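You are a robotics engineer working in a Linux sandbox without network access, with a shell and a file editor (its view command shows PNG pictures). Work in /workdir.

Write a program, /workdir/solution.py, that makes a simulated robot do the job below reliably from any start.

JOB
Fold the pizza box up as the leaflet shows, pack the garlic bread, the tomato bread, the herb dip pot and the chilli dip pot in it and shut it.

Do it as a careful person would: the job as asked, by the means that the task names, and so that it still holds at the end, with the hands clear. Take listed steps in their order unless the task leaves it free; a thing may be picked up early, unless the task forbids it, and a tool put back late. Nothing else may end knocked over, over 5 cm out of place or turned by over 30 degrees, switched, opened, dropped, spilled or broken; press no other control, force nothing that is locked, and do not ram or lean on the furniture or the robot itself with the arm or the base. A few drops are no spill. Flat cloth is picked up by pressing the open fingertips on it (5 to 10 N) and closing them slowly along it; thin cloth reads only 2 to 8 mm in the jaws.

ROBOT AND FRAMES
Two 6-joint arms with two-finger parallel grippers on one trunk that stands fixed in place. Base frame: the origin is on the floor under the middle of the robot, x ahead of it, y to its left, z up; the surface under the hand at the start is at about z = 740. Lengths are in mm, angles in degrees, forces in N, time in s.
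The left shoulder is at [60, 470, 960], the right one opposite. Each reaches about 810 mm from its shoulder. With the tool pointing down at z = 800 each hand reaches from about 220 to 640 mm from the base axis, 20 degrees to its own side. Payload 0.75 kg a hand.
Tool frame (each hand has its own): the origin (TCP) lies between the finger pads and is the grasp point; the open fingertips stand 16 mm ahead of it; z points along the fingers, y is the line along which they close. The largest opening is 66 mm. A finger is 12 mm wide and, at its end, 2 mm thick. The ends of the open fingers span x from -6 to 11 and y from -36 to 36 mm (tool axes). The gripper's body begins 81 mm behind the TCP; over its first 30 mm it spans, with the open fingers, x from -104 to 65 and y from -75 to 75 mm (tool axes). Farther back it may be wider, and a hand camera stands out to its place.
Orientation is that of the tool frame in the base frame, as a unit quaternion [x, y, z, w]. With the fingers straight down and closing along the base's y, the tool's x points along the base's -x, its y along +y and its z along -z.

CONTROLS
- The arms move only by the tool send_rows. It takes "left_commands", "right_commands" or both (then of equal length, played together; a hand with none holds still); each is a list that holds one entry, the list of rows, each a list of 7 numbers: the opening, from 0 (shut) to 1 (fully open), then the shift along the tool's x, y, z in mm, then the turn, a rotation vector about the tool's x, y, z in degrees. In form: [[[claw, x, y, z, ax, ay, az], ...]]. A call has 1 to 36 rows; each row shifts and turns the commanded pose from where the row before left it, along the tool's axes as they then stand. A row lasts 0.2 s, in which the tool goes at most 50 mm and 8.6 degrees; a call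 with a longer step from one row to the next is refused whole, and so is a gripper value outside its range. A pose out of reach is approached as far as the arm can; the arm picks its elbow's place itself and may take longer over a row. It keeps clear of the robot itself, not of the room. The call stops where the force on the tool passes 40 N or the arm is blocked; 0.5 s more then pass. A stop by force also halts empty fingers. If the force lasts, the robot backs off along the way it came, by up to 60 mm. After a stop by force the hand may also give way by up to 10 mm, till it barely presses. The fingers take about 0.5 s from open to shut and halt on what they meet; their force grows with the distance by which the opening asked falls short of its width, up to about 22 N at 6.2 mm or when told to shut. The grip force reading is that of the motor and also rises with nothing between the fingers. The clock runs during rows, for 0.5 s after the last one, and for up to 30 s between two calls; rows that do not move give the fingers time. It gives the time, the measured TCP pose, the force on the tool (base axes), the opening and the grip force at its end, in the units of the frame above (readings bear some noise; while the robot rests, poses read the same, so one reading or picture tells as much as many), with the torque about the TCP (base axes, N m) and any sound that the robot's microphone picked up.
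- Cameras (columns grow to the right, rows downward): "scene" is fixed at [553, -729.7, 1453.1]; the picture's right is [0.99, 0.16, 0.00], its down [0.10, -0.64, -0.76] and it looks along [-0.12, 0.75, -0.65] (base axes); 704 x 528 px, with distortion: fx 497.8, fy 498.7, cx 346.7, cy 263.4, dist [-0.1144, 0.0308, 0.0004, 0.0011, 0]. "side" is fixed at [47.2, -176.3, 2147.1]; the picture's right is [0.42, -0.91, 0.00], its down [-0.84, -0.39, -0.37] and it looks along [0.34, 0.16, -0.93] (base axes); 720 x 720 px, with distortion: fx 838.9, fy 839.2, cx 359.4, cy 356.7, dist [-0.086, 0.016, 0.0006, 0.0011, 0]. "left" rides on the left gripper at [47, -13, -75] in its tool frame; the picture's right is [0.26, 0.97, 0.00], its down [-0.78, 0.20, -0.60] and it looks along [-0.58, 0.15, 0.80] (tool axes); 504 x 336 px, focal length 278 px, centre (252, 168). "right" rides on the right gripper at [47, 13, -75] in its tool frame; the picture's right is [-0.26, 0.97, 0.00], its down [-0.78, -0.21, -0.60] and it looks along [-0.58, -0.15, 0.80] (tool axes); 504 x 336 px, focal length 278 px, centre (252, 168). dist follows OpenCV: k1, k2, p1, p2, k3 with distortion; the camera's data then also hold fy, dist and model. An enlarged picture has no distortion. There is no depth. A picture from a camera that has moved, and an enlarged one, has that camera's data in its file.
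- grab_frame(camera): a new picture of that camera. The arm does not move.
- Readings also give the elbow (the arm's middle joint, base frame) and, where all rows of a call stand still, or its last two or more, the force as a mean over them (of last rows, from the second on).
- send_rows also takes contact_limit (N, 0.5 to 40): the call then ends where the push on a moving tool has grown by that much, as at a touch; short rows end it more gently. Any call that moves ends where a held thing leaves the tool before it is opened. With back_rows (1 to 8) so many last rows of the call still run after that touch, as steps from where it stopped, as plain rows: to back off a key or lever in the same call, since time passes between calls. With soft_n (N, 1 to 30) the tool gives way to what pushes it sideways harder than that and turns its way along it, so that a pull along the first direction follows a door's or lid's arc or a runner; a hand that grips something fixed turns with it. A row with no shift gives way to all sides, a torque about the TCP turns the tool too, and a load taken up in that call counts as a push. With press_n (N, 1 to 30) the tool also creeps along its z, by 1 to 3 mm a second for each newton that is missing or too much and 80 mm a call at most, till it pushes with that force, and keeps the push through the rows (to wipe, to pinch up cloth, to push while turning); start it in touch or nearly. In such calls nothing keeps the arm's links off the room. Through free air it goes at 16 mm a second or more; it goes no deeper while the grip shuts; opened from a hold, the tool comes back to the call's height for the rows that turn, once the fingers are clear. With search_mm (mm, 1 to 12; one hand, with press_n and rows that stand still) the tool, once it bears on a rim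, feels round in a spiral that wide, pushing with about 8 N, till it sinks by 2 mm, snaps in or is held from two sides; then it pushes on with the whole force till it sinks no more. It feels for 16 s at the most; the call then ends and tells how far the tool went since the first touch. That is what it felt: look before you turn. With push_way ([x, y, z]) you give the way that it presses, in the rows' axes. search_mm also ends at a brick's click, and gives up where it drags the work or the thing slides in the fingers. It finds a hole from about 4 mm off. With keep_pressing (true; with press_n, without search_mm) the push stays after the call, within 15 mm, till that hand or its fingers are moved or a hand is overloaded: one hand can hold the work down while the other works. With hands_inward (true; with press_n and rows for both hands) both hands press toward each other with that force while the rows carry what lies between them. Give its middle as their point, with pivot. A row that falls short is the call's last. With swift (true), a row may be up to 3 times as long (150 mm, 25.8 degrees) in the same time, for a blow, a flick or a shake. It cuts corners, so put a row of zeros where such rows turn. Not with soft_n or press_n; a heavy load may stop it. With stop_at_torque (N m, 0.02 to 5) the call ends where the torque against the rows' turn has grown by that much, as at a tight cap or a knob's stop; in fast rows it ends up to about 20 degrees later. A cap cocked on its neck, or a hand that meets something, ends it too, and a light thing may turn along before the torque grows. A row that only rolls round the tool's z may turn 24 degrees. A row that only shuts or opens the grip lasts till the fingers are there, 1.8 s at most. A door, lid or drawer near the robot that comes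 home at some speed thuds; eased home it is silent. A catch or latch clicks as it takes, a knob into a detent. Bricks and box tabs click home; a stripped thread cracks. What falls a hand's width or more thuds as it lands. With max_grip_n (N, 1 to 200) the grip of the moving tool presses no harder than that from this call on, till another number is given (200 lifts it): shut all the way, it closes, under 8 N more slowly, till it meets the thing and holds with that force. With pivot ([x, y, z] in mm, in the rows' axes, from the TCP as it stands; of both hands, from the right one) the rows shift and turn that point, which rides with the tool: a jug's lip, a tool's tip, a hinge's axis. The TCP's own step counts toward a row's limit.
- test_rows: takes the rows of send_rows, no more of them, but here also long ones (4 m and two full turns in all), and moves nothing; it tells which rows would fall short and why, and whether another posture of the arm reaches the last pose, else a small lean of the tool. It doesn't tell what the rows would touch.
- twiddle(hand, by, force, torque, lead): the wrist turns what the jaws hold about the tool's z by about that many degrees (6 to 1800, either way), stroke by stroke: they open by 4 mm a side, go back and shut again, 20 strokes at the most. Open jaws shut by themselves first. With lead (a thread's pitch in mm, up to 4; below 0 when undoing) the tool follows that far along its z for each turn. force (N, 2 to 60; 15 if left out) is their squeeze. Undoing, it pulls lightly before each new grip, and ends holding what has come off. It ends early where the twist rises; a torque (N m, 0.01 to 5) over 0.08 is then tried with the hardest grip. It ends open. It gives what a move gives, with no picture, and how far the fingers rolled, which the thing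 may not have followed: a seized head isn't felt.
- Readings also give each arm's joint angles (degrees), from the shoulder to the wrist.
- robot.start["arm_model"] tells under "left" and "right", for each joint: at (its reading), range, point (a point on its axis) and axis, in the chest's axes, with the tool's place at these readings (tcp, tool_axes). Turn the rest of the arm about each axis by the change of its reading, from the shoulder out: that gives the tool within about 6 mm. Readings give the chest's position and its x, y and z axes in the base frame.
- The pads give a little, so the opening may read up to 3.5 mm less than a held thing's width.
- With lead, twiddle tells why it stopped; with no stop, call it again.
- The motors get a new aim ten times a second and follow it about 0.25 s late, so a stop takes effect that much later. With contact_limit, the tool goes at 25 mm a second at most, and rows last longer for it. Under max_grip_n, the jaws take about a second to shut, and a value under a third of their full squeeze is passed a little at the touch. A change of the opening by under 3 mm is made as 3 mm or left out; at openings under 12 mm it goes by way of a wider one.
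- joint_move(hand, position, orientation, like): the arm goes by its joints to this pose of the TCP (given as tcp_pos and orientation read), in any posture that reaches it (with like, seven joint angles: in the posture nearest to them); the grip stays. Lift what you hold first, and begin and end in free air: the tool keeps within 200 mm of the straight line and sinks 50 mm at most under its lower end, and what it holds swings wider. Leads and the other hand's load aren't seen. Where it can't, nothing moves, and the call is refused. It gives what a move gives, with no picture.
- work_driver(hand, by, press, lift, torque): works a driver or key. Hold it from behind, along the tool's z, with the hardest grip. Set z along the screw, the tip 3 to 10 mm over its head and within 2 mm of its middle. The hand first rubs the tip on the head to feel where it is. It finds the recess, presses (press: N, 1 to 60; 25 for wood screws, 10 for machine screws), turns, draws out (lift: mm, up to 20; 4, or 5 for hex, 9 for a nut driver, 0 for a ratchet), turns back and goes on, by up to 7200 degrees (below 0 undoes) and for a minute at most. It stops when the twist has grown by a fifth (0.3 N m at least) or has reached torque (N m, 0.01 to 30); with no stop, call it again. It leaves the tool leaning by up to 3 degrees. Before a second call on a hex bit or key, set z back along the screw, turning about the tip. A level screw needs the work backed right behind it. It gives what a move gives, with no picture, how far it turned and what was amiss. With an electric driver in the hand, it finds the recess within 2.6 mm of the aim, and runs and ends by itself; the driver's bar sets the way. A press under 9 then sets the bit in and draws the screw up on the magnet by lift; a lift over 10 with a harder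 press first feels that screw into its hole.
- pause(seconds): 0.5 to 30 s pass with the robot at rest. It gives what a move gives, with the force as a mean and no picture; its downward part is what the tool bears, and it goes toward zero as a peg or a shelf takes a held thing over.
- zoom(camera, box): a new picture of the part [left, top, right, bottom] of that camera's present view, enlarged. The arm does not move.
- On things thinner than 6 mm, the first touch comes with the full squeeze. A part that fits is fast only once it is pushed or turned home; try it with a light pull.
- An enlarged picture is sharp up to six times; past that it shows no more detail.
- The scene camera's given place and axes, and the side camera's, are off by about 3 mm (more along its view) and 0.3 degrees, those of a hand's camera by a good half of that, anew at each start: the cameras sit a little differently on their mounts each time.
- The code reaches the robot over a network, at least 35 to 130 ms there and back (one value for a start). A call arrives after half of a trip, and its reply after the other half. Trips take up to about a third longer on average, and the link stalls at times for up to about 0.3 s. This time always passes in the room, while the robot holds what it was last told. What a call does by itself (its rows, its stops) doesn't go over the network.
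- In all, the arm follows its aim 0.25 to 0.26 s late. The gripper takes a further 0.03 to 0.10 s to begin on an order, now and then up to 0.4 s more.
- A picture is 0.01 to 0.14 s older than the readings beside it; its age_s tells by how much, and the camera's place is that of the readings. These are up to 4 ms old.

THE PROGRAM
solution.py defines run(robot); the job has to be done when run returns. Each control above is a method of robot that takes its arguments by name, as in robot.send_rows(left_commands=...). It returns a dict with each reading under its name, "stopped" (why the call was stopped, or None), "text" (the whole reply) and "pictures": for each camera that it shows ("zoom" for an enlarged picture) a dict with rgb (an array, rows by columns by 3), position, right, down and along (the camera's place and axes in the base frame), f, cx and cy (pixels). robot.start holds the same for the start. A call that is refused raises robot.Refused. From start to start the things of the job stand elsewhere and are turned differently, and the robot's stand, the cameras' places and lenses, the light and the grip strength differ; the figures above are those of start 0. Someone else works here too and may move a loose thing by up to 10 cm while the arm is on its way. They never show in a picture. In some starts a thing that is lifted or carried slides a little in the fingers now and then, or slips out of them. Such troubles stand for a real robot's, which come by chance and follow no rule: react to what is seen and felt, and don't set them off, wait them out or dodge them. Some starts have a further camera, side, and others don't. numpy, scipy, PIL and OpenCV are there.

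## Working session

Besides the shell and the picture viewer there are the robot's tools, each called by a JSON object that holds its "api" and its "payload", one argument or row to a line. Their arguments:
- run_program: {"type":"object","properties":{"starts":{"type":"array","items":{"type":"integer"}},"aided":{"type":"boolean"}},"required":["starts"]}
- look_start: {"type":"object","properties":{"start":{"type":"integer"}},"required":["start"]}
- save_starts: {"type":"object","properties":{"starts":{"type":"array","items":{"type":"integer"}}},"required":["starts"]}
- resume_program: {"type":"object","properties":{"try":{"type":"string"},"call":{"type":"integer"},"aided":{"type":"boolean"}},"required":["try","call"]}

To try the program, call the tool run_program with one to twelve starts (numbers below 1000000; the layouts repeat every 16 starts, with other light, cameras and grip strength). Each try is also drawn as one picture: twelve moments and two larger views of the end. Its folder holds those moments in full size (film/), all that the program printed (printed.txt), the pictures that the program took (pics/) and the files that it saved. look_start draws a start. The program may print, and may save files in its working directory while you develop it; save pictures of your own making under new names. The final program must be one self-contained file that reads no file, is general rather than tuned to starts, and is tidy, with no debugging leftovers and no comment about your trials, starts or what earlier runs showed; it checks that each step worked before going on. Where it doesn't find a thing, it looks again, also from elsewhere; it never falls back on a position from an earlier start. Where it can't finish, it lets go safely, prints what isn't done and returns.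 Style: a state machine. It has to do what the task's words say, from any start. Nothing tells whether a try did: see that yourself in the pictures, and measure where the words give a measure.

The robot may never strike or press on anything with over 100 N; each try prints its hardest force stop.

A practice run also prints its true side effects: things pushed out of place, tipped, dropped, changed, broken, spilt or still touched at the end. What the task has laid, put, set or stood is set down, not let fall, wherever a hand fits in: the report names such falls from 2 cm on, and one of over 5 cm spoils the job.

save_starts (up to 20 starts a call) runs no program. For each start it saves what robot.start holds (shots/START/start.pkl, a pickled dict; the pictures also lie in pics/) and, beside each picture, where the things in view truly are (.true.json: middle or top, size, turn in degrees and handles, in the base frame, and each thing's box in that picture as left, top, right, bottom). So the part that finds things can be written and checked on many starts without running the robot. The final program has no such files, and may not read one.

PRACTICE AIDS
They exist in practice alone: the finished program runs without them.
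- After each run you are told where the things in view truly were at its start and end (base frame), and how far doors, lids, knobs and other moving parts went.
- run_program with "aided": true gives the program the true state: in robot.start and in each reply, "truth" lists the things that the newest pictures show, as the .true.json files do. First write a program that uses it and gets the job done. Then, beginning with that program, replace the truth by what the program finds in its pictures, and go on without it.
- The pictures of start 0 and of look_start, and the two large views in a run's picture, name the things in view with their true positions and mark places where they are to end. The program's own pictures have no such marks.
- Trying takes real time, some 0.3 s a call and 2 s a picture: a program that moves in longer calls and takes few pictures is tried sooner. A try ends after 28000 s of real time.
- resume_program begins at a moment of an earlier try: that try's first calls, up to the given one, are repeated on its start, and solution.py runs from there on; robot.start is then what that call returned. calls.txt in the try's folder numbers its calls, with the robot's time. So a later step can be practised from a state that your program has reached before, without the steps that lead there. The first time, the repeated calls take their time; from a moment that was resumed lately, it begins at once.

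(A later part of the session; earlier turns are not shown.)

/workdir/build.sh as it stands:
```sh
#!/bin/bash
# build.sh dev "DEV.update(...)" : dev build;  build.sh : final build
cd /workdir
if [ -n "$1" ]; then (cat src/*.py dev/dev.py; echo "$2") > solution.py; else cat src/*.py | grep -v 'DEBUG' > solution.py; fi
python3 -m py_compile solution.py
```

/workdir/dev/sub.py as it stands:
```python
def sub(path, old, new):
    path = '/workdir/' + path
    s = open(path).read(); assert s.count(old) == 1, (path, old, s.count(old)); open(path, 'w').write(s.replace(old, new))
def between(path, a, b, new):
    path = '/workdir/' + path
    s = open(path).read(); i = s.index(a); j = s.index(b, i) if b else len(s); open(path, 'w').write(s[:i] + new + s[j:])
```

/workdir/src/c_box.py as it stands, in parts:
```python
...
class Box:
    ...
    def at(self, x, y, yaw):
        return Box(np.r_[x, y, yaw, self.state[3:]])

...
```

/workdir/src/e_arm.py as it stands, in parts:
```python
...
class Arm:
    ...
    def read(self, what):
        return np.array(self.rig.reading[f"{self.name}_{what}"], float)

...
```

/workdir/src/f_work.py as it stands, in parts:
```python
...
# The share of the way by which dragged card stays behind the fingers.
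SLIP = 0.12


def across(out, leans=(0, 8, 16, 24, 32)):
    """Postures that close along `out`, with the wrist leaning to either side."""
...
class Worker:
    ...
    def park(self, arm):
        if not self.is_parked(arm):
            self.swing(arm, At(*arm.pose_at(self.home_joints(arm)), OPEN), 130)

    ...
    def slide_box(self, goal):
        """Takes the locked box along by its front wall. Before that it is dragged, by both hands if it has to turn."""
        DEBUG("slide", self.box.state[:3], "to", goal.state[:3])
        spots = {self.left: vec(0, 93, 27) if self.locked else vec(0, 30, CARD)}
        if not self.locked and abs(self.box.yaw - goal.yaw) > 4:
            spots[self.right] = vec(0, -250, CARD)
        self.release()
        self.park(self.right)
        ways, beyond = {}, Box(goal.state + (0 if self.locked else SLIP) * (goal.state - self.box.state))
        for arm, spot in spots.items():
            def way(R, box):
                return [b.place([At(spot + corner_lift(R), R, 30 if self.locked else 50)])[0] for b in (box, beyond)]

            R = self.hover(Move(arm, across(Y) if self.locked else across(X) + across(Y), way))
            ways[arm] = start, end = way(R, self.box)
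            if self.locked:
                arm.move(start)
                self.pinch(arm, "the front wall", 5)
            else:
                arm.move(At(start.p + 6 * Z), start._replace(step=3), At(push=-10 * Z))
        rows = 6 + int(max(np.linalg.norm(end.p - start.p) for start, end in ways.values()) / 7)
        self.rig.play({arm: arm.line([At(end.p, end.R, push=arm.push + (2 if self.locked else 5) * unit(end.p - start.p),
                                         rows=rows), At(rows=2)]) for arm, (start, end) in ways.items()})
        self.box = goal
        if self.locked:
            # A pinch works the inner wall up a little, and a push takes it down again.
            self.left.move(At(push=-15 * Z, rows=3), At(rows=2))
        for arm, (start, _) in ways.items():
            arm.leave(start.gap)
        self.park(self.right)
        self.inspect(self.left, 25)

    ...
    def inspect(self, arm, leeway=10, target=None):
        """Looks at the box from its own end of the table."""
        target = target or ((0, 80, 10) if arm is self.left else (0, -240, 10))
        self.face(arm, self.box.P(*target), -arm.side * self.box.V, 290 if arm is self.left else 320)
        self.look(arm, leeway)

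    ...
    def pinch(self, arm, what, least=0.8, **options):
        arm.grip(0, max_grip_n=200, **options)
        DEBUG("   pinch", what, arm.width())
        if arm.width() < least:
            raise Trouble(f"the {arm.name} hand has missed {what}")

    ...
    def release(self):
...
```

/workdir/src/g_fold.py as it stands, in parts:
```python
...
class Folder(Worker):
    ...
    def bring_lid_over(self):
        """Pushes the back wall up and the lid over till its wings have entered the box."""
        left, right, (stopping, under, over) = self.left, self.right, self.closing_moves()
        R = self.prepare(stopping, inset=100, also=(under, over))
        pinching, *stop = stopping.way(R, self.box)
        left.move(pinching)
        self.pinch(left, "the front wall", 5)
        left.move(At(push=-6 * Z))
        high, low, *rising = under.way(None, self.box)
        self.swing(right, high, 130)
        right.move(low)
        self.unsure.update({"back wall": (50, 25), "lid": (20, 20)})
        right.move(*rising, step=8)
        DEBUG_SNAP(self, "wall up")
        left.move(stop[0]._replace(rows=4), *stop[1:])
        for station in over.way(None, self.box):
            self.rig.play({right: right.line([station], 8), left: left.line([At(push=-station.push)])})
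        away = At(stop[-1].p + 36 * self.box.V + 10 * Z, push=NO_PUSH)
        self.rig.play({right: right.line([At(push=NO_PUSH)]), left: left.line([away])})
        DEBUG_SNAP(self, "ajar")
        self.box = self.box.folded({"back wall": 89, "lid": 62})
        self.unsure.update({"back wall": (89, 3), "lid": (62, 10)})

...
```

```bash
cd /workdir; cat src/d_room.py src/e_arm.py
```

```text
# ------------------------------------------------------ the things to be packed

# Length, width and height, and the place in the box.
THINGS = {"garlic bread": (vec(89, 48, 20), (35, 27)), "tomato bread": (vec(89, 48, 20), (-35, 27)),
          "herb dip pot": (vec(53, 53, 22), (35, -50)), "chilli dip pot": (vec(53, 53, 22), (-35, -50))}


class Thing(namedtuple("Thing", "name x y yaw score")):
    """A bread or a pot where it was seen. A bread's length lies along `yaw`."""

    @property
    def is_bread(self):
        return "bread" in self.name

    @property
    def p(self):
        return vec(self.x, self.y, TABLE)

    def ring(self, z, scale=1.0):
        a = np.linspace(0, 2 * math.pi, 28, endpoint=False)
        round_ = np.column_stack([np.cos(a), np.sin(a), 0 * a])
        shape = np.sign(round_) * np.abs(round_)**(0.75 if self.is_bread else 1) * THINGS[self.name][0] / 2
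        return self.p + z * Z + scale * shape @ rz(math.radians(self.yaw)).T


def strange(view, box):
    """Up to 1 where a picture shows something that is neither table nor card, -1 on those, 0 on the robot."""
    chroma = np.log((view.smooth[..., ::2] + 8) / (view.smooth[..., 1:2] + 8))
    coloured = np.maximum(view.card, (chroma < -0.12).all(-1))
    pale = np.clip((view.smooth.min(-1) - 130) / 60, 0, 1)
    result = np.maximum(coloured, 0.7 * pale) * (1 - view.table) - view.table
    on_box = cv2.dilate(view.mask(box.polygons()), np.ones((5, 5))) > 0
    if (on_box & (view.card > 0.5)).sum() > 200:
        plain = on_box & (view.card > 0.5)
        off = chroma - np.median(chroma[plain], 0)
        deeper, other = off @ [0.8, -0.6], off @ [0.6, 0.8]
        lit = view.light > np.median(view.light[plain]) - 0.25
        odd = np.maximum(np.maximum(np.abs(other) / 0.09, -deeper / 0.18), deeper / np.where(lit, 0.16, 0.4))
        result = np.where(on_box, np.clip(3 * (odd - 1), -1, 1) * (1 - view.table) * (1 - view.hidden), result)
    return result.astype(np.float32)


def search_thing(views, box, name, around, reach, taken):
    """The best match for a thing's shape within `reach` of a place, other than the things `taken`."""
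    mm, n = 3.0, int(reach / 3) + 24
    corner, shape = around[:2] - n * mm, (2 * n + 1, 2 * n + 1)
    maps = [strange(view, box) for view in views]
    tops = np.array([view.from_above(m, corner, shape, mm, TABLE + 20) for view, m in zip(views, maps)])
    evidence = (tops.sum(0) / np.maximum(np.abs(tops).sum(0), 0.7)).astype(np.float32)
    places = corner + mm * np.indices(shape).transpose(1, 2, 0)
    allowed = np.linalg.norm(places - around[:2], axis=-1) <= reach
    for other in taken:
        allowed &= np.linalg.norm(places - other.p[:2], axis=-1) > 42
    best = Thing(name, *around[:2], 0, -1)
    for yaw in range(0, 180, 10) if best.is_bread else [0]:
        inner = np.zeros((47, 47), np.uint8)
        cv2.fillPoly(inner, [np.round(Thing(name, 0, 0, yaw, 0).ring(0)[:, 1::-1] / mm + 23).astype(np.int32)], 1)
        rim = cv2.dilate(inner, cv2.getStructuringElement(cv2.MORPH_ELLIPSE, (11, 11))) - inner
        kernel = (inner / inner.sum() - rim / rim.sum()).astype(np.float32) / 2
        score = np.where(allowed, cv2.filter2D(evidence, -1, kernel, borderType=cv2.BORDER_CONSTANT), -1)
        at = np.unravel_index(np.argmax(score), shape)
        if score[at] > best.score:
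            best = Thing(name, *places[at], yaw, score[at])

    def covered(x):
        thing, total = best._replace(x=x[0], y=x[1], yaw=x[2]), 0
        body = np.r_[thing.ring(THINGS[name][0][2], 0.97), thing.ring(2, 0.97 if thing.is_bread else 0.82)]
        for view, m in zip(views, maps):
            if view.depth(body).min() > 20:
                mask = np.zeros(m.shape, np.uint8)
                cv2.fillConvexPoly(mask, cv2.convexHull(((view.project(body) - 0.5) * 16).astype(np.int32)), 1, shift=4)
                total += m[mask > 0].sum()
        return total - 0.5 * ((x - best[1:4])**2).sum()

    return Thing(name, *climb(covered, vec(*best[1:4]), [X, Y, 2 * Z][:2 + best.is_bread], 4, 0.5), best.score)


def redness(views, thing):
    """How much more red than green the top of a thing looks."""
    values = []
    for view in views:
        q = view.project(np.concatenate([thing.ring(20, scale) for scale in (0.3, 0.55, 0.8)]))
        red, green = (sample(view.smooth[..., c], q) + 8 for c in (0, 1))
        values += np.log(red / green)[(sample(view.hidden, q, 0, 1) == 0) & (sample(view.table, q) < 0.5)].tolist()
    return np.mean(values) if values else 0.0


def search_things(views, box):
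    """Finds four things on the table. The longer two are the breads, and colour tells the rest."""
    names, spots = list(THINGS), []
    for _ in names:
        spots.append(max((search_thing(views, box, name, vec(500, y), 330, spots) for name in names[::2] for y in (330, -160)),
                         key=lambda thing: thing.score))
    matches = sorted(([search_thing(views, box, name, spot.p, 20, []) for name in names[::2]] for spot in spots),
                     key=lambda match: match[1].score - match[0].score)
    found = [thing for kind in (0, 1) for thing in sorted((match[kind] for match in matches[2 * kind:2 * kind + 2]),
                                                          key=lambda thing: redness(views, thing))]
    return [thing._replace(name=name) for name, thing in zip(names, found)]


# ------------------------------------------------------------------ the room

class Room:
    """What stands in the hands' way. A place is free once the table has been seen through it."""

    CORNER, SHAPE, CELL = vec(100, -700, TABLE), (80, 140, 42), 10.0

    def __init__(self):
        self.x, self.y, self.z = self.CORNER[:, None, None, None] + self.CELL * np.indices(self.SHAPE)
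        self.free = np.zeros(self.SHAPE, bool)
        self.blue = np.zeros(self.SHAPE[:2], bool)
        self.things = {}
        self.edge = None
        self.set_solid((self.x > 590 + 0.35 * (self.z - TABLE)) | (self.y < -340) & (self.z < TABLE + 160))

    def set_solid(self, solid):
        """Only at the back of the table does anything stand as high as the hands travel."""
        solid = solid & ((self.z < TABLE + 160) | (self.x > 570))
        robot = (self.x < 195) & (self.z < 865)
        outside, inside = (distance_transform_edt(part) * self.CELL for part in (~(solid | robot), solid | robot))
        self.distance = np.where(outside > 0, outside - self.CELL / 2, self.CELL / 2 - inside)

    def carve(self, view, box):
        through = cv2.erode(np.maximum(view.table, view.card * view.mask(box.polygons())), np.ones((3, 3)))
        self.blue |= view.from_above(view.table, self.CORNER, self.SHAPE[:2], self.CELL, TABLE) > 0.9
        for k, z in enumerate(self.z[0, 0]):
            if z < view.p[2] - 30:
                self.free[..., k] |= view.from_above(through, self.CORNER, self.SHAPE[:2], self.CELL, z) > 0.9

    def build(self):
        """What is not free and stands on the table is solid. It may lean away from the robot."""
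        rows = self.blue.sum(0) > 8
        self.edge = np.percentile(self.x[self.blue.argmax(0), 0, 0][rows], 25) - self.CELL / 2
        floor = ~self.free[..., 0] & (self.x[..., 0] > self.edge + 25)
        for thing in self.things.values():
            floor &= np.hypot(self.x[..., 0] - thing.x, self.y[..., 0] - thing.y) > THINGS[thing.name][0][0] / 2 + 28
        solid = np.zeros(self.SHAPE, bool)
        solid[..., 0] = cv2.morphologyEx(floor.astype(np.uint8), cv2.MORPH_OPEN, np.ones((3, 3)))
        for k in range(1, self.SHAPE[2]):
            solid[..., k] = ~self.free[..., k] & (solid[..., k - 1] | np.roll(solid[..., k - 1], k % 2, 0))
        self.set_solid(solid)

    def distances(self, P):
        return map_coordinates(self.distance, ((P - self.CORNER) / self.CELL).T, order=1, mode="nearest")

    def is_solid(self, p):
        return self.distances(p[None])[0] < 0

    def clearance(self, P, radii=0.0, but=None):
        """The least distance of some balls from what stands in the room, but for one of the things."""
        least = (self.distances(P) - radii).min()
        for thing in self.things.values():
            if thing.name != but and np.abs(P - thing.p).max(1).min() < 130:
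                least = min(least, (cdist(P, thing.ring(12, 0.8)).min(1) - radii).min() - 8)
        return least


# ---------------------------------------------------------------------- arms

OPEN = 66.0
TIP = vec(3, 0, 14)
NO_PUSH = np.zeros(3)
# A station: place, axes, opening, push, the longest step and the fewest rows on the way there,
# and how much more room than usual the hand is to leave the box.
At = namedtuple("At", "p R gap push step rows berth", defaults=(None, None, None, None, None, 1, 0))
FINGER_EDGES = np.array([
    [(7.2, -33.5, 18.53), (-3.77, -33.5, 19.04), Y], [(8.81, 33.5, 14.93), (-1.34, 33.5, 14.91), -Y],
    [(-3.94, -33.6, 16.75), (-9.79, -35, -5.29), Y], [(-1.85, 33.6, 13.43), (-8.19, 35, -6.59), -Y],
    [(5.89, -35.5, 21.54), (11.73, -42, -1.56), X], [(9.28, 34, 13.21), (16.03, 38, -11.88), X]])
# The hand as balls (place from the fingertips, radius): first the shut fingers, then the body.
HAND_BALLS = np.array([(0, s * y, z, r) for s in (1, -1) for y, z, r in ((2, -4, 5), (4, -20, 9), (7, -42, 15), (9, -68, 22))]
                      + [(2, -55, -104, 24), (2, 0, -104, 25), (2, 55, -104, 24), (47, 0, -100, 27),
                         (-50, 0, -135, 27), (-97, 0, -135, 29), (0, 0, -150, 35), (0, 0, -205, 40)], float)
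FINGERS = 8
RADII = np.r_[HAND_BALLS[:, 3], [36] * 5]


class Arm:
    """One arm. Its poses are those of the point midway between the fingertips, as they truly stand."""

    def __init__(self, rig, name):
        self.rig, self.name = rig, name
        self.side = 1 if name == "left" else -1
        self.shoulder = vec(*rig.reading["chest position"]) + rig.reading["arm_model"][name]["point"][1]
        self.error = np.zeros(len(ERROR_SPREAD))
        self.mount = np.zeros(3)
        self.aim = self.lead = self.joints()
        self.sent = self.read_pose()
        self.heading, self.trim = np.zeros(6), np.zeros(6)
        self.gap, self.push = OPEN, NO_PUSH

    def read(self, what):
        return np.array(self.rig.reading[f"{self.name}_{what}"], float)

    def width(self):
        return float(self.read("gripper_width"))

    def read_pose(self):
        return self.read("tcp_pos"), Rotation.from_quat(self.read("orientation")).as_matrix()

    def joints(self):
        rough = np.radians(np.delete(self.read("joint angles"), 2)) * MIRROR[self.name]
        fine = inverse(self.shoulder, *self.read_pose(), rough)
        return fine if fine is not None and np.abs(fine - rough).max() < 0.02 else rough

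    def pose_at(self, q):
        p, R = forward(self.shoulder, q, self.error)
        return p + R @ TIP, R

    def pose(self):
        return self.pose_at(self.joints())

    def aimed(self):
        return self.pose_at(self.aim)

    def balls(self, q, gap, as_read=False):
        """The middles of the balls that stand for hand and forearm."""
        elbow, wrist, tcp, R, _ = links(self.shoulder, q, NO_ERROR if as_read else self.error)
        hand = HAND_BALLS[:, :3] + TIP
        hand[:FINGERS, 1] += np.sign(hand[:FINGERS, 1]) * gap / 2
        return np.r_[tcp + hand @ R.T, wrist + np.outer([0.2, 0.4, 0.6, 0.8, 1], elbow - wrist)]

    def off_the_trunk(self, q, gap):
        """The robot keeps an arm clear of its trunk by the readings, not by where the arm truly is."""
        balls = self.balls(q, gap, as_read=True)
        return (np.maximum(balls[:, 0] - 180, balls[:, 2] - 835) - RADII).min()

    def solve(self, p, R, like=None, rounds=3):
        """The joint readings at which the fingertips stand at a pose, or None if there are none."""
        offsets = np.radians(self.error[:6])
        q = vec(0, 0, 0, 0, 1, 0) if like is None else like
        tcp, flange = p - R @ TIP, R @ from_rotvec(self.error[18:]).T
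        for i in range(rounds):
            tcp = tcp + p - self.pose_at(q)[0] if i else tcp
            q = inverse(self.shoulder, tcp, flange, q + offsets)
            if q is None:
                return None
            q = q - offsets
        return q if np.all(q > LOW + 0.03) and np.all(q < HIGH - 0.03) else None

    def command_for(self, q, push=NO_PUSH):
        """The pose to ask for so that the joints come to q in spite of weight and friction."""
        give = give_way(self.shoulder, q, push)
        lead = q + give
        self.heading = np.where(np.abs(lead - self.lead) > 2e-4, np.sign(lead - self.lead), self.heading)
        self.heading[1:3] = np.where(np.abs(give) > 0.003, np.sign(give), self.heading)[1:3]
        self.aim, self.lead, self.push = q, lead, push
        sag, friction = sag_and_friction(self.shoulder, q)
        return forward(self.shoulder, lead - sag + friction * self.heading + self.trim)

    def rows_to(self, q, gap, push):
        p, R = self.command_for(q, push)
        p0, R0 = self.sent
        w = rotvec(R0.T @ R)
        n = int(max(np.linalg.norm(p - p0) / 49, np.linalg.norm(w) / 8.5)) + 1
        self.sent, self.gap = (p, R), gap
        return [[float(np.clip(gap / OPEN, 0, 1)), *((R0 @ from_rotvec(w * i / n)).T @ (p - p0) / n).tolist(),
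                 *(w / n).tolist()] for i in range(n)]

    def line(self, way, step=25, start=None):
        """Joint readings, openings and pushes along straight lines through a list of stations."""
        (q, gap, push), path = start or (self.aim, self.gap, self.push), []
        p0, R0 = self.pose_at(q)
        for station in way:
            p, R, end_gap, end_push = (old if new is None else new for old, new in zip((p0, R0, gap, push), station))
            w = rotvec(R0.T @ R)
            n = int(max(np.linalg.norm(p - p0) / (station.step or step), np.linalg.norm(w) / 6,
                        np.linalg.norm(end_push - push) / 8, station.rows - 1)) + 1
            for t in np.arange(1, n + 1) / n:
                q = self.solve(p0 + t * (p - p0), R0 @ from_rotvec(t * w), q)
                if q is None:
                    raise Trouble(f"the {self.name} arm cannot reach {np.round(p)}")
                path.append((q, gap + t * (end_gap - gap), push + t * (end_push - push)))
            p0, R0, gap, push = p, R, end_gap, end_push
        return path

    def sweep(self, start, q, gap, pace=1.0):
        """The same along a straight line in the joints."""
        poses = [self.pose_at(start + t * (q - start)) for t in np.linspace(0, 1, 9)]
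        length = sum(max(np.linalg.norm(b[0] - a[0]) / 36, np.linalg.norm(rotvec(a[1].T @ b[1])) / 7)
                     for a, b in zip(poses, poses[1:]))
        n = int(length / pace) + 2
        return [(start + t * (q - start), gap, NO_PUSH) for t in np.arange(1, n + 1) / n]

    def move(self, *way, step=25, **options):
        self.rig.play({self: self.line(way, step)}, **options)

    def grip(self, gap, rows=1, **options):
        self.rig.play({self: [(self.aim, gap, self.push)] * rows}, **options)

    def leave(self, gap=None, up=60, **options):
        """Stops pushing, sets the opening and goes straight up."""
        self.move(At(gap=gap, push=NO_PUSH, rows=3), At(self.aimed()[0] + up * Z), **options)

    def settle(self, within=0.8):
        """Takes out what is left between the aim and the readings. The hand must be free."""
        for _ in range(3):
            miss = self.aim - self.joints()
            if np.linalg.norm(self.pose()[0] - self.aimed()[0]) < within:
                break
            matters = np.abs(miss) > np.radians([0.04, 0.04, 0.06, 0.12, 0.12, 0.5])
            self.heading = np.where(matters, np.sign(miss), self.heading)
            self.trim = np.clip(self.trim + 0.8 * miss * matters, -0.012, 0.012)
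            self.grip(self.gap)

    def is_astray(self):
        """Whether a free hand stands somewhere else than it was sent."""
        (p, R), (aim, aimed_axes) = self.pose(), self.aimed()
        return np.linalg.norm(p - aim) > 15 or np.linalg.norm(rotvec(R @ aimed_axes.T)) > 3.5

    def resync(self):
        """After a stop the commanded pose is not known: sets it anew where the hand stands."""
        self.aim = self.lead = self.joints()
        self.heading, self.trim = np.zeros(6), np.zeros(6)
        self.sent = p, R = self.command_for(self.aim)
        try:
            self.rig.call("joint_move", hand=self.name, position=p.tolist(),
                          orientation=Rotation.from_matrix(R).as_quat().tolist(),
                          like=np.insert(np.degrees(self.aim * MIRROR[self.name]), 2, 0).tolist())
        except self.rig.robot.Refused:
            self.sent = self.read_pose()

    def shot(self):
        """A picture from the hand's camera, with the camera's place in the tool's frame, and the joints."""
        view = self.rig.view(self.name)
        p, R = self.read_pose()
        view.doubt = vec(0.4, 0.4, 1.2)
        return view.placed(R.T @ (view.p - p), R.T @ view.R), self.joints()

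    def in_room(self, view, q):
        p, R = forward(self.shoulder, q, self.error)
        return view.placed(p + R @ (view.p + self.mount), R @ view.R)

    def view(self):
        return self.in_room(*self.shot())

    def find_mount(self, views):
        """Measures where the camera sits from the outline of the open fingers in its pictures."""
        mirror = vec(1, self.side, 1)
        t = np.linspace(0.12, 0.88, 10)[:, None]
        P = np.concatenate([a + t * (b - a) for a, b, _ in FINGER_EDGES]) * mirror
        along = np.repeat([unit(b - a) for a, b, _ in FINGER_EDGES], len(t), 0) * mirror
        out = np.repeat(FINGER_EDGES[:, 2], len(t), 0) * mirror
        bright = np.percentile([v.rgb.max(-1) for v in views], 70, axis=0).astype(np.float32)
        dark = -cv2.GaussianBlur(bright, (0, 0), 0.7)
        view = views[0].placed(np.mean([v.p for v in views], 0), views[0].R)
        x = np.zeros(3)
        for reach in (18, 10, 5, 3):
            q, n = view.placed(view.p + x, view.R).normals(P, along, out)
            offset, found = steepest(*falls(dark, np.zeros(dark.shape), q, n, reach), 15)
            hits = q + offset[:, None] * n
            for _ in range(4):
                r, J = jacobian(lambda x: ((view.placed(view.p + x, view.R).project(P) - hits) * n).sum(1), x)
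                w = found / (1 + (4 * r / reach)**2)
                x = x - np.linalg.solve(J.T @ (J * w[:, None]) + 0.05 * np.eye(3), J.T @ (w * r))
        self.mount = x

    def calibrate(self, shots, blank):
        """Fits the arm's build errors to pictures of the flat blank. Returns how many pictures agree."""
        self.find_mount([view for view, _ in shots])
        for reaches, spread in (((45, 32, 22, 14, 8, 5, 3), (12, 5)), ((20, 12, 6, 3), (8, 2.5)), ((6, 3, 3), (6, 1.5))):
            sightings = []
            for view, q in shots:
                tcp, R = forward(self.shoulder, q, self.error)
                x, information, count = fit_camera(self.in_room(view, q), blank, tcp, reaches, spread)
                if count > 28:
                    doubt = np.linalg.inv(information + 1e-4 * np.eye(6)) + np.diag(np.repeat([0.35, 0.1], 3)**2)
                    weight = np.linalg.cholesky(np.linalg.inv(doubt)).T
                    sightings.append((q, tcp + x[:3], from_rotvec(x[3:]) @ R, weight))
            if not sightings:
                return 0

            def misfit(e):
                poses = [forward(self.shoulder, q, e) for q, *_ in sightings]
                return np.concatenate([weight @ np.r_[p - tcp, rotvec(R @ seen.T)]
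                                       for (p, R), (_, tcp, seen, weight) in zip(poses, sightings)] + [e / ERROR_SPREAD])

            fit = least_squares(misfit, self.error, loss="soft_l1", max_nfev=25)
            self.error = fit.x
        misses = np.linalg.norm(fit.fun[:6 * len(sightings)].reshape(-1, 6), axis=1)
        DEBUG(self.name, "calib", misses, self.error, self.mount)
        return int((misses < 5).sum())


def fit_camera(view, box, about, reaches, spread):
    """Shifts and turns a camera about a point till the box's outline fits its picture.

    Returns the correction, its information matrix and how many edge points fit."""
    x, prior = np.zeros(6), np.diag(1 / np.repeat(spread, 3)**2)
    for reach in reaches:
        seen = view.moved(x, about)
        edges = box.edges(seen)
        offset, found = find_edges(seen, edges, reach)
        found &= edges.outer
        P, n, hits = edges.P[found], edges.n[found], (edges.q + offset[:, None] * edges.n)[found]
        for _ in range(4):
            r, J = jacobian(lambda x: ((view.moved(x, about).project(P) - hits) * n).sum(1), x)
            w = 1 / (1 + (6 * r / reach)**2)**2 / (0.17 * reach)**2
            information = J.T @ (J * w[:, None])
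            x = x - np.linalg.solve(information + prior, J.T @ (w * r) + prior @ x)
    return x, information, int((np.abs(r) < 0.8).sum())


class Rig:
    """The robot: its newest readings and its two arms."""

    def __init__(self, robot):
        self.robot, self.reading = robot, robot.start
        self.clicks = 0
        self.gains = {camera: colour_gain(picture["rgb"]) for camera, picture in robot.start["pictures"].items()}
        self.left, self.right = self.arms = [Arm(self, name) for name in HANDS]

    def call(self, control, **arguments):
        reply = getattr(self.robot, control)(**arguments)
        if "left_tcp_pos" in reply:
            self.reading = reply
        lines = reply["text"].split("\n")
        self.clicks += sum(line.count("click") for line in lines if line.startswith("heard"))
        cut_short = reply.get("stopped") or "".join(line for line in lines if "out of reach" in line)
        if cut_short and control != "joint_move":
            for arm in self.arms:
                arm.gap = arm.gap if arm.gap == 0 else arm.width()
                arm.resync()
            raise Stopped(cut_short)
        return reply

    def view(self, camera):
        return View(self.call("grab_frame", camera=camera)["pictures"][camera], self.gains[camera])

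    def wait(self, seconds):
        self.call("pause", seconds=seconds)

    def play(self, paths, **options):
        """Plays joint paths of one arm or both."""
        rows = {arm: [] for arm in paths}
        for i in range(max(map(len, paths.values()))):
            parts = {arm: arm.rows_to(*path[min(i, len(path) - 1)]) for arm, path in paths.items()}
            for arm, part in parts.items():
                rows[arm] += part + [[part[-1][0]] + [0.0] * 6] * (max(map(len, parts.values())) - len(part))
        for i in range(0, max(map(len, rows.values())), 36):
            self.call("send_rows", **{f"{arm.name}_commands": [r[i:i + 36]] for arm, r in rows.items()}, **options)
```

```bash
cd /workdir; cat runs/12[89]*/log.txt runs/13[0-3]*/log.txt 2>/dev/null | grep "pinch the front wall" | awk '{printf "%.1f\n", $NF}' | sort -n | uniq -c; grep -n "slide" -A14 runs/133_start232/log.txt | cut -c1-220 | tail -70
```

```text
      1 0.0
      1 4.9
      1 5.2
      7 8.2
     13 8.3
     91 8.4
     52 8.5
     39 8.6
      8 8.7
105-== raise_lid @385 t=885 real=700
106:slide [410.  107.6   0.1] to [424.  95.   0.]
107-  look 387 l 0.98/42 [409.  108.6  -0.1] err  
108-   pinch the front wall 8.4
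109-  look 395 l 0.97/151 [424.2  92.5   0.2] err  
110-  look 399 r 1.00/34 [423.3  93.6   0.1] err  
111-   w 60.4 46.0 46.0
112-  look 415 r 0.97/210 [423.2  93.7   0.1] err  flap 26
113-== raise_lid @415 t=942 real=736
114-  look 417 r 1.00/47 [422.5  94.    0. ] err  
115-   pinch the flap 4.0
116-   pinch the flap 2.0
117-  look 434 r 0.97/186 [419.1  92.6   0.8] err  tip 0 flap 34
118-== fold_wings @434 t=989 real=769
119-   posture right 12 0
120-  look 436 r 0.99/82 [420.5  93.3   0.4] err  
--
150:slide [412.2  90.7   2.1] to [449. 125.   0.]
151-  look 531 l 0.89/51 [412.1  82.9   1.9] err  BW 15 lid -2
152-   pinch the front wall 5.2
153-  STOP 535 send_rows stopped in row 14 (left hand): the held thing left the tool; the commanded pose is now the measured one
154-While folding wings and flap: stopped in row 14 (left hand): the held thing left the tool; the commanded pose is now the measured one
155:   at call < _logged < play < slide_box < arrange < prepare < press_over < fold_wings
156-  look 547 * 0.97/735 [442.8  66.4  -2. ] err  
157-== fold_wings @547 t=1221 real=913
158:slide [442.8  66.4  -2. ] to [424. 110.   0.]
159-  look 549 l 0.98/53 [442.3  64.2  -2.2] err  
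160-   pinch the front wall 8.4
161-  look 557 l 0.98/122 [424.  108.8  -0.4] err  
162-  look 561 r 1.00/22 [425.4 108.   -0.6] err  tip 6
163-   miss [-1.4 -1.5 -4.4] F [-0.   3.3  6.7]
164-  look 569 r 0.96/245 [423.6 108.6  -0.3] err  nWg 104
165-== fold_wings @569 t=1272 real=943
166-  look 571 r 1.00/42 [422.8 108.8  -0.2] err  
167-   w 1.6
168-  look 581 r 0.96/228 [423.4 105.9  -1.3] err  flap 80
169-== fold_wings @581 t=1304 real=965
170-== lift_lid_off @581 t=1304 real=965
171-  look 585 r 0.96/303 [422.8 106.5  -1.1] err  BW 1 lid -2
172-  look 590 r 0.97/146 [423.1 106.6  -1.3] err  
--
198:slide [423.1 107.   -0.9] to [424.  50.   0.]
199-  look 658 l 0.98/56 [423.2 108.3  -0.8] err  
200-   pinch the front wall 8.4
201-  look 666 l 0.96/86 [421.6  45.   -0.4] err  
202-  thing 669 herb 550,-350,0 s0.85 None
203-  thing 672 herb 550,-350,0 s0.81 None
204-   w 49.6
205-  look 676 l 0.93/76 [421.7  44.3  -0.5] err  
206-   w 49.6
207-  look 688 r 0.98/154 [421.3  45.1  -0.5] err  
208-  thing 689 herb 459,-4,0 s0.89 None
209-== pack @689 t=1520 real=1102
210-  thing 691 chil 688,-244,0 s0.84 None
211-  thing 693 chil 690,-244,0 s0.91 None
212-  thing 698 chil 636,-191,0 s-0.01 None
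--
225:slide [421.   45.3  -0.5] to [429. 200.   0.]
226-  look 725 l 0.98/51 [420.7  45.6  -0.6] err  
227-   pinch the front wall 8.4
228-  look 733 l 0.92/82 [428.7 197.9  -0.4] err  
229-  look 735 l 1.00/40 [428.5 198.5  -0.4] err  
230-   pinch the front wall 8.4
231-== shut @748 t=1646 real=1189
232-  look 750 l 0.99/94 [428.4 199.1  -0.1] err  BW 91 lid 61
233-  look 759 l 0.93/155 [427.7 198.4   0.9] err  BW 89 lid 87 flap 116
234-== shut @759 t=1684 real=1215
235-== check @759 t=1684 real=1215
236-  look 763 r 0.99/311 [425.9 197.5   0.5] err  BW 88 lid 91
237-The box is folded, packed and shut.
```

```bash
cd /workdir; cat > /tmp/e.py <<'EOF'
exec(open('dev/sub.py').read())
sub('src/f_work.py', '''        self.release()
        self.park(self.right)
        ways, beyond = {}''', '''        tipped = self.holding == "lid"
        self.release()
        self.park(self.right)
        if tipped:
            # The base creeps as it comes down again.
            self.inspect(self.left, 25)
        ways, beyond = {}''')
sub('src/f_work.py', 'self.pinch(arm, "the front wall", 5)', 'self.pinch(arm, "the front wall", DOUBLE_WALL)')
sub('src/g_fold.py', 'self.pinch(left, "the front wall", 5)', 'self.pinch(left, "the front wall", DOUBLE_WALL)')
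sub('src/f_work.py', '''        self.box = goal
        if self.locked:''', '''        self.box = self.box.at(*goal.state[:3])
        if self.locked:''')
sub('src/f_work.py', '''SLIP = 0.12
''', '''SLIP = 0.12
# The least that the jaws read with both layers of the front wall between them.
DOUBLE_WALL = 7
''')
EOF
python3 /tmp/e.py; ./build.sh dev "DEV.update(max_trouble=99)"; cat dev/dryall.sh; grep -n "^== fold_wings" runs/133_start232/log.txt | head -8; grep -n "^slide" -B2 runs/133_start229/log.txt | cut -c1-150
```

```text
#!/bin/bash
# dryall.sh run:call ... : dry runs, condensed
cd /workdir
one() { r=${1%%:*}; n=${1##*:}; python3 dev/dry.py "${r}" $n > /tmp/dry_$r.txt 2>&1; }
export -f one
printf '%s\n' "$@" | xargs -P2 -I{} bash -c 'one {}'
for a in "$@"; do r=${a%%:*}; echo "$r: slides $(grep -c '^slide' /tmp/dry_$r.txt) $(grep '^==' /tmp/dry_$r.txt | tail -1 | cut -c1-40) | $(grep 'posture\|prop\|lacks' /tmp/dry_$r.txt | awk '$1!="posture" || $3<6' | tr -s ' \n' ' ' | cut -c1-150) | $(grep -A1 'While\|Not done\|The box\|Error' /tmp/dry_$r.txt | tr '\n' ' ' | cut -c1-200)"; done
118:== fold_wings @434 t=989 real=769
123:== fold_wings @450 t=1015 real=787
128:== fold_wings @466 t=1040 real=805
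133:== fold_wings @476 t=1057 real=818
137:== fold_wings @486 t=1088 real=836
141:== fold_wings @501 t=1121 real=857
145:== fold_wings @516 t=1154 real=878
149:== fold_wings @527 t=1179 real=894
7-edge 315.0 garl 458,433,3 s0.76; toma 594,397,-3 s0.72; herb 545,-312,0 s0.90; chil 698,-252,0 s0.76;
8-== raise_walls @60 t=118 real=147
9:slide [484.8 112.    1.2] to [426. 110.   0.]
--
55-  look 235 l 0.92/152 [422.7 119.4   6.6] err  nW 81 nBE 93
56-== fold_ears @235 t=544 real=462
57:slide [422.7 119.4   6.6] to [391. 170.   0.]
--
65-== fold_ears @269 t=626 real=520
66-== raise_walls @269 t=626 real=520
67:slide [389.2 170.9   1.7] to [414. 155.   0.]
--
82-  look 328 l 0.98/114 [405.5 151.5  -1.4] err  WT 10 IW 3
83-== raise_front @328 t=738 real=590
84:slide [405.5 151.5  -1.4] to [409.  65.   0.]
--
102-  look 406 r 0.94/182 [415.5  68.7  -0.9] err  flap 29
103-== raise_lid @406 t=920 real=708
104:slide [415.5  68.7  -0.9] to [414. 110.   0.]
--
111-  look 440 r 0.96/177 [411.3 108.7   0.4] err  tip 1 flap 34
112-== fold_wings @440 t=992 real=756
113:slide [411.3 108.7   0.4] to [426.  95.   0.]
--
176-== pack @630 t=1400 real=996
177-  thing 633 herb 545,-312,0 s0.90 None
178:slide [426.6  97.   -0.3] to [414.  50.   0.]
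--
198-== pack @692 t=1522 real=1070
199-== swing_lid @692 t=1522 real=1070
200:slide [411.8  53.4   0.6] to [419. 215.   0.]
```

```bash
cd /workdir; cat dev/dev.py | cut -c1-200; dev/dryall.sh 133_start232:527 133_start229:440
```

```text
# development helpers, appended after the src modules
import pickle, os, time, glob, sys, types, traceback
np.set_printoptions(precision=1, suppress=True, linewidth=200)
DEV = dict(stop=None, resume=None, max_trouble=3, until=None)
class _Halt(BaseException): pass
import builtins
_log = open('log.txt', 'w')
def print(*a, **k):
    s = ' '.join(map(str, a)); _log.write(s + '\n'); _log.flush()
    if s.startswith(('While', 'Not done', 'The box', 'HALT')): builtins.print(s[:200])
def DEBUG(*a):
    if a: print(*a)
_call = Rig.call
_seen = Counter()
def _logged(self, control, **kw):
    self.n = n = getattr(self, 'n', 0) + 1
    try: r = _call(self, control, **kw)
    except Stopped as e:
        print('  STOP', n, control, str(e)[:250].replace('(the readings are from after the stop); the commanded pose is now the measured one', '')); raise
    except self.robot.Refused as e:
        self.n -= 1; print('  REFUSED', n, control, str(e)[:150]); raise
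    if r.get('pictures') and 'truth' in r: self.tr = {t['name']: t for t in r['truth']}
    if r.get('stopped'): print('  STOP', self.n, r['stopped'][:150])
    for l in r['text'].split('\n'):
        if l.strip() and not l.startswith(('left_', 'right_', 'time_s', 'chest', 'stops so far', 'left joints', 'right joints')) and control not in ('grab_frame', 'zoom'):
            key = ''.join(c for c in l if not c.isdigit())[:25]
            _seen[key] += 1
            if _seen[key] < 6 or 'heard' in l: print('  >>', self.n, l[:220])
    return r
Rig.call = _logged
SHORT = {'base': 'tip', 'near wall': 'nW', 'far wall': 'fW', 'near front ear': 'nFE', 'far front ear': 'fFE', 'near back ear': 'nBE', 'far back ear': 'fBE', 'front wall': 'FW', 'wall top': 'WT', 'inne
def _true(rig):
    T = getattr(rig, 'tr', {}); out = {}
    for name in NAMES:
        k = 'pizza box ' + name.replace('near wall', 'right side').replace('far wall', 'left side').replace('near', 'right').replace('far', 'left').replace('wing', 'lid wing').replace('flap', 'lid fla
        if k in T and 'now' in T[k]: out[name] = T[k]['now']
    b = T.get('pizza box')
    if b: out['base'] = b['tilt']; out['pose'] = vec(*b['centre'][:2], b['yaw'] % 360 - 180)
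    return out
def _plain(v): return dict(rgb=v.rgb, p=v.p, R=v.R, f=v.f, c=v.c, dist=v.dist, doubt=v.doubt, gain=v.gain)
_vinit = View.__init__
def _vi(self, picture, gain=1): _vinit(self, picture, gain); self.gain = gain
View.__init__ = _vi
_view = Arm.view
def _keep(self):
    self.last = _view(self); return self.last
Arm.view = _keep
def DEBUG_LOOK(job, arm, seen, leeway, views=None):
    T = _true(job.rig); b = seen.box; n = job.rig.n
    pickle.dump(dict(views=[_plain(v) for v in views or [arm.last]], before=job.box.state, leeway=leeway, unsure=job.unsure, after=b.state, true=T), open(f'look_{n:04d}.pkl', 'wb'))
    show = [k for k in NAMES if k in job.unsure or (k in T and abs(T[k] - b[k]) > (12 if 'ear' in k else 5) and not (job.locked and k in ('wall top', 'inner wall')))]
    print(f"  look {n} {arm.name[0] if arm else '*'} {seen.share:.2f}/{seen.count}", b.state[:3], 'err', (b.state[:3] - T['pose']) if 'pose' in T else '',
          ' '.join(f"{SHORT[k]} {b[k]:.0f}" + (f"/{T[k]:.0f}" if k in T else '') for k in show))
_w = []
def DEBUG_W(arm, end=False):
    _w.append(round(arm.width(), 1))
    if end: print('   w', *_w); _w.clear()
def DEBUG_MISS(job, arm): print('   miss', (arm.pose()[0] - arm.aimed()[0]) @ job.box.B, 'F', arm.read('contact_force') @ job.box.B)
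def snap(job, P, half=170, cam='side'):
    rig = job.rig; v = View(DEV['pics0'][cam]); q = v.project(np.array(P, float)); w, h = v.size
    r = half * v.f[0] / np.linalg.norm(P - v.p)
    return rig.call('zoom', camera=cam, box=[int(max(0, q[0] - r * w / h)), int(max(0, q[1] - r)), int(min(w, q[0] + r * w / h)), int(min(h, q[1] + r))])
def DEBUG_SNAP(job, tag):
    if not hasattr(job.rig, 'tr'): return
    T = {}
    for cam in ('side', 'scene'): snap(job, job.box.P(0, -50, 80), 190, cam); T.update(_true(job.rig))
    print('  snap', job.rig.n, tag, T.get('pose'), ' '.join(f"{SHORT[k]} {T[k]:.0f}" for k in NAMES if k in T and 'ear' not in k))
def tell(job, tag, arm=None, at=(0, 60, 30), half=150, cams=('side',)):
    T = {}
    for cam in cams: snap(job, job.box.P(*at), half, cam); T.update(_true(job.rig))
    s = f"{job.rig.n} {tag} {T.get('pose')} " + ' '.join(f"{SHORT[k]} {T[k]:.0f}" for k in NAMES if k in T and abs(T[k]) > 0.6)
    if arm: s += f" | p{(arm.pose()[0] - job.box.origin) @ job.box.B} d{(arm.pose()[0] - arm.aimed()[0]) @ job.box.B} w{arm.width()} F{(arm.read('contact_force') @ job.box.B).round()}"
    print(s)
def DEBUG_TELL(job, *a, **k):
    if hasattr(job.rig, 'tr'): tell(job, *a, **k)
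def DEBUG_SURVEY(job, seen): print('survey', job.box.state[:3], seen.share, seen.count, _true(job.rig).get('pose'))
def DEBUG_ROOM(job, found):
    print('edge', job.room.edge, *[f"{t.name[:4]} {t.x:.0f},{t.y:.0f},{t.yaw:.0f} s{t.score:.2f};" for t in found])
    pickle.dump(([_plain(v) for v in job.views], job.box.state), open('survey.pkl', 'wb'))
    h = (job.room.distance < 0).sum(2); cv2.imwrite('room.png', cv2.resize(cv2.applyColorMap((h * 6).astype(np.uint8), cv2.COLORMAP_JET)[::-1, ::-1], None, fx=4, fy=4, interpolation=0))
def DEBUG_THING(job, t):
    T = getattr(job.rig, 'tr', {}).get(t.name)
    pickle.dump(dict(views=[_plain(a.last) for a in job.rig.arms if getattr(a, "last", None)], box=job.box.state, seen=tuple(t), true=T), open(f'thing_{job.rig.n:04d}.pkl', 'wb'))
    print(f"  thing {job.rig.n} {t.name[:4]} {t.x:.0f},{t.y:.0f},{t.yaw:.0f} s{t.score:.2f}", T and (T['centre'], T['yaw'], T['tilt']))
def _reg():
    m = types.ModuleType('devmod'); sys.modules['devmod'] = m
    for k, v in list(globals().items()):
        if isinstance(v, type) and v.__module__ in (__name__, 'devmod', 'builtins') and k in ('Job', 'Folder', 'Worker', 'Rig', 'Arm', 'View', 'Box', 'Room', 'Thing'): v.__module__ = 'devmod'; setattr
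def DEBUG_START(job):
    DEV['t0'] = time.time(); DEV['troubles'] = 0
    if DEV['resume']:
        _reg(); robot = DEV['robot']
        if isinstance(DEV['resume'], list):
            def far(c):
                r = pickle.load(open(glob.glob(f'/workdir/runs/{c[0]}/state_{c[1]}.pkl')[0], 'rb'))[0].rig.reading
                return abs(r['time_s'] - robot.start['time_s']) + sum(np.abs(np.subtract(r[k], robot.start[k])).sum() for k in ('left_tcp_pos', 'right_tcp_pos'))
            DEV['resume'] = min(DEV['resume'], key=far)
        run, n = DEV['resume']; print('resume', run, n)
        old, state, DEV['pics0'] = pickle.load(open(glob.glob(f'/workdir/runs/{run}/state_{n}.pkl')[0], 'rb'))
        job.just_found = False; job.__dict__.update(old.__dict__); job.rig.robot, job.rig.reading = robot, robot.start
        if not hasattr(job.rig, 'gains'): job.rig.gains = {c: colour_gain(cv2.imread(glob.glob(f'/workdir/runs/{run}')[0] + f'/pics/000_{c}.png')[..., ::-1]) for c in ('left', 'right', 'scene')}
        r = Room(); job.room.x, job.room.y, job.room.z = r.x, r.y, r.z
        if 'exp' in DEV: DEV['exp'](job); raise _Halt
        return state
    DEV['pics0'] = {k: v for k, v in job.rig.robot.start['pictures'].items() if k in ('side', 'scene')}
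    return 'survey'
def DEBUG_STATE(job, state):
    rig = job.rig; n = getattr(rig, 'n', 0)
    if n and state != 'find_things':
        _reg(); robot, rig.robot = rig.robot, None
        keep = [a.__dict__.pop('last', None) for a in rig.arms]; big = {k: job.room.__dict__.pop(k) for k in 'xyz'}
        job.room.distance = job.room.distance.astype(np.float32); sc = job.scene; job.scene = sc.placed(sc.p, sc.R)
        for k in ('rgb', 'smooth', 'light', 'warm', 'hidden', 'card', 'table', 'evidence'): job.scene.__dict__.pop(k, None)
        pickle.dump((job, state, DEV['pics0']), open(f'state_{n}.pkl', 'wb')); rig.robot = robot; job.room.__dict__.update(big)
        for a, k in zip(rig.arms, keep): a.last = k
    print(f"== {state} @{n} t={rig.reading['time_s']:.0f} real={time.time() - DEV['t0']:.0f}", flush=True)
    if state == DEV['until']:
        if 'then' in DEV: DEV['then'](job)
        raise _Halt
def DEBUG_TROUBLE(job):
    print('   at', ' < '.join(f.name for f in traceback.extract_tb(sys.exc_info()[2])[:0:-1]))
    try: DEBUG_SNAP(job, 'trouble')
    except Exception as e: print(e)
    DEV['troubles'] += 1
    if DEV['troubles'] > DEV['max_trouble']: raise _Halt
_run = run
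def run(robot):
    DEV['robot'] = robot
    if DEV.get('auto') and robot.start['time_s'] < 1: DEV['resume'] = None
    if DEV['resume']: Job.__init__ = lambda self, robot: None
    try: _run(robot)
    except _Halt: print('HALT')
    except Exception: print(traceback.format_exc()); raise
133_start232: slides 3 == check @683 t=320 cpu=20 [429. 185.    |  posture left 5 7  | The box is folded, packed and shut. 
133_start229: slides 3 == check @676 t=460 cpu=14 [419. 200.    |  | The box is folded, packed and shut. 
```

```bash
cd /workdir; ./build.sh dev "DEV.update(max_trouble=99, resume=('133_start232',527), until='pack')"; tail -1 solution.py; sed -n '525,529p' runs/133_start232/calls.txt | cut -c1-140
```

```text
DEV.update(max_trouble=99, resume=('133_start232',527), until='pack')
525 1173.0 s send_rows
526 1179.4 s send_rows
527 1179.5 s grab_frame
528 1182.3 s send_rows
529 1186.0 s send_rows
```

{"api": "resume_program", "payload": {
  "try": "133_start232",
  "call": 527
}}

```text
start 232: the program ran to its end; ended at 1323 s after 57 calls; force stops 0; side effects: none; picture: runs/134_start232/film.png
truly, at the start (base frame, mm): pizza box middle [446.0, 170.0, 741.0], turned -176.0 degrees; garlic bread middle [613.0, 402.0, 750.0], turned -90.0 degrees; pizza box inside top [446.0, 169.0, 743.0], turned -176.0 degrees; tomato bread middle [649.0, 506.0, 750.0], turned -90.0 degrees; herb dip pot middle [519.0, -301.0, 751.0], turned -71.0 degrees; chilli dip pot middle [684.0, -240.0, 751.0], turned -134.0 degrees; pizza box wall top middle [434.0, 318.0, 741.0], turned to -0.0 degrees (shut 90.0, open 0.0); pizza box inner wall middle [432.0, 345.0, 741.0], turned to 0.0 degrees (shut 90.0, open 0.0); pizza box front wall middle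 [437.0, 291.0, 741.0], turned to -0.0 degrees (shut 90.0, open 0.0); pizza box right lid wing middle [358.0, -76.0, 741.0], turned to 0.0 degrees (shut 90.0, open 0.0); pizza box left front ear middle [552.0, 301.0, 741.0], turned to -0.0 degrees (shut 90.0, open 0.0); pizza box right front ear middle [321.0, 284.0, 741.0], turned to -0.0 degrees (shut 90.0, open 0.0); pizza box lid middle [464.0, -65.0, 741.0], turned to 0.0 degrees (shut 90.0, open 0.0); pizza box right back ear middle [340.0, 42.0, 741.0], turned to 0.0 degrees (shut 90.0, open 0.0); pizza box lid flap middle [472.0, -176.0, 741.0], turned to 0.0 degrees (shut 90.0, open 0.0); pizza box left side middle [561.0, 179.0, 741.0], turned to 0.0 degrees (shut 90.0, open 0.0)
truly, at the end (base frame, mm): pizza box middle [444.0, 128.0, 741.0], turned 179.0 degrees; garlic bread middle [613.0, 402.0, 750.0], turned -90.0 degrees; pizza box inside top [444.0, 127.0, 743.0], turned 179.0 degrees; tomato bread middle [649.0, 506.0, 750.0], turned -90.0 degrees; herb dip pot middle [519.0, -301.0, 751.0], turned -71.0 degrees; chilli dip pot middle [684.0, -240.0, 751.0], turned -134.0 degrees; pizza box lid flap middle [441.0, -183.0, 843.0], turned to 74.1 degrees (shut 90.0, open 0.0); pizza box right lid wing middle [354.0, -94.0, 810.0], turned to 89.8 degrees (shut 90.0, open 0.0); pizza box lid middle [442.0, -99.0, 791.0], turned to -1.6 degrees (shut 90.0, open 0.0); pump barrel middle [455.0, -382.0, 794.0], turned -90.0 degrees; pizza box left lid wing middle [524.0, -96.0, 810.0], turned to 102.5 degrees (shut 90.0, open 0.0); pump plunger middle [455.0, -438.0, 811.0], turned -90.0 degrees; pump barrel middle [455.0, -492.0, 794.0], turned -90.0 degrees; pizza box back wall middle [443.0, 9.0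, 751.0], turned to 21.9 degrees (shut 90.0, open 0.0); pizza box right back ear middle [378.0, 35.0, 766.0], turned to 88.4 degrees (shut 90.0, open 0.0); pizza box left back ear middle [508.0, 33.0, 766.0], turned to 87.5 degrees (shut 90.0, open 0.0)
truly, parts that move: pizza box wall top turns from 90 (shut) to 0 (open) degrees: -0 at the start, -0.1 to 97.3 on the way, 90 at the end; pizza box inner wall turns from 90 (shut) to 0 (open) degrees: 0 at the start, -3.9 to 107.7 on the way, 89.1 at the end; pizza box front wall turns from 90 (shut) to 0 (open) degrees: -0 at the start, -0.2 to 90.5 on the way, 89.4 at the end; pizza box right lid wing turns from 90 (shut) to 0 (open) degrees: 0 at the start, 0 to 172 on the way, 89.8 at the end; pizza box left front ear turns from 90 (shut) to 0 (open) degrees: -0 at the start, -25 to 154.2 on the way, 89.6 at the end; pizza box right front ear turns from 90 (shut) to 0 (open) degrees: -0 at the start, -39.5 to 152.7 on the way, 89.6 at the end; pizza box lid turns from 90 (shut) to 0 (open) degrees: 0 at the start, -14 to 11.1 on the way, -1.6 at the end; pizza box right back ear turns from 90 (shut) to 0 (open) degrees: 0 at the start, -39.4 to 150.8 on the way, 88.4 at the end
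HALT
```

```bash
cd /workdir; cut -c1-200 runs/134_start232/log.txt
```

```text
resume 133_start232 527
== fold_wings @527 t=1180 real=0
slide [412.2  90.7   2.1] to [449. 125.   0.]
  look 531 l 0.91/148 [412.4  91.2   2.2] err  BW 2 lid -2
  look 533 l 0.95/52 [411.8  86.4   2. ] err  
   pinch the front wall 8.4
  look 541 l 0.92/156 [451.2 124.7  -0.1] err  
  look 545 r 1.00/32 [450.5 123.5  -0.1] err  tip 6
   miss [-2.7 -4.8 -8.1] F [-3.6  0.2  8.5]
  look 553 r 0.96/272 [450.4 123.5  -0. ] err  nWg 106
== fold_wings @553 t=1241 real=34
  look 555 r 1.00/56 [449.9 123.7  -0.1] err  
   w 1.6
  look 564 r 0.97/279 [449.6 120.9  -0.7] err  flap 77
== fold_wings @564 t=1272 real=57
== lift_lid_off @564 t=1272 real=57
  look 568 r 0.96/302 [449.7 122.6  -0.6] err  BW 4 lid -3
   posture right 10 10
  look 573 r 0.96/151 [449.7 121.2  -0.9] err  
   prop (-10, 0.4)
   pinch the wing 2.0
== lift_lid_off @580 t=1315 real=89
  look 584 r 0.96/277 [450.4 125.3  -0.7] err  BW 21 lid -0 nWg 90
== pack @584 t=1323 real=94
HALT
```

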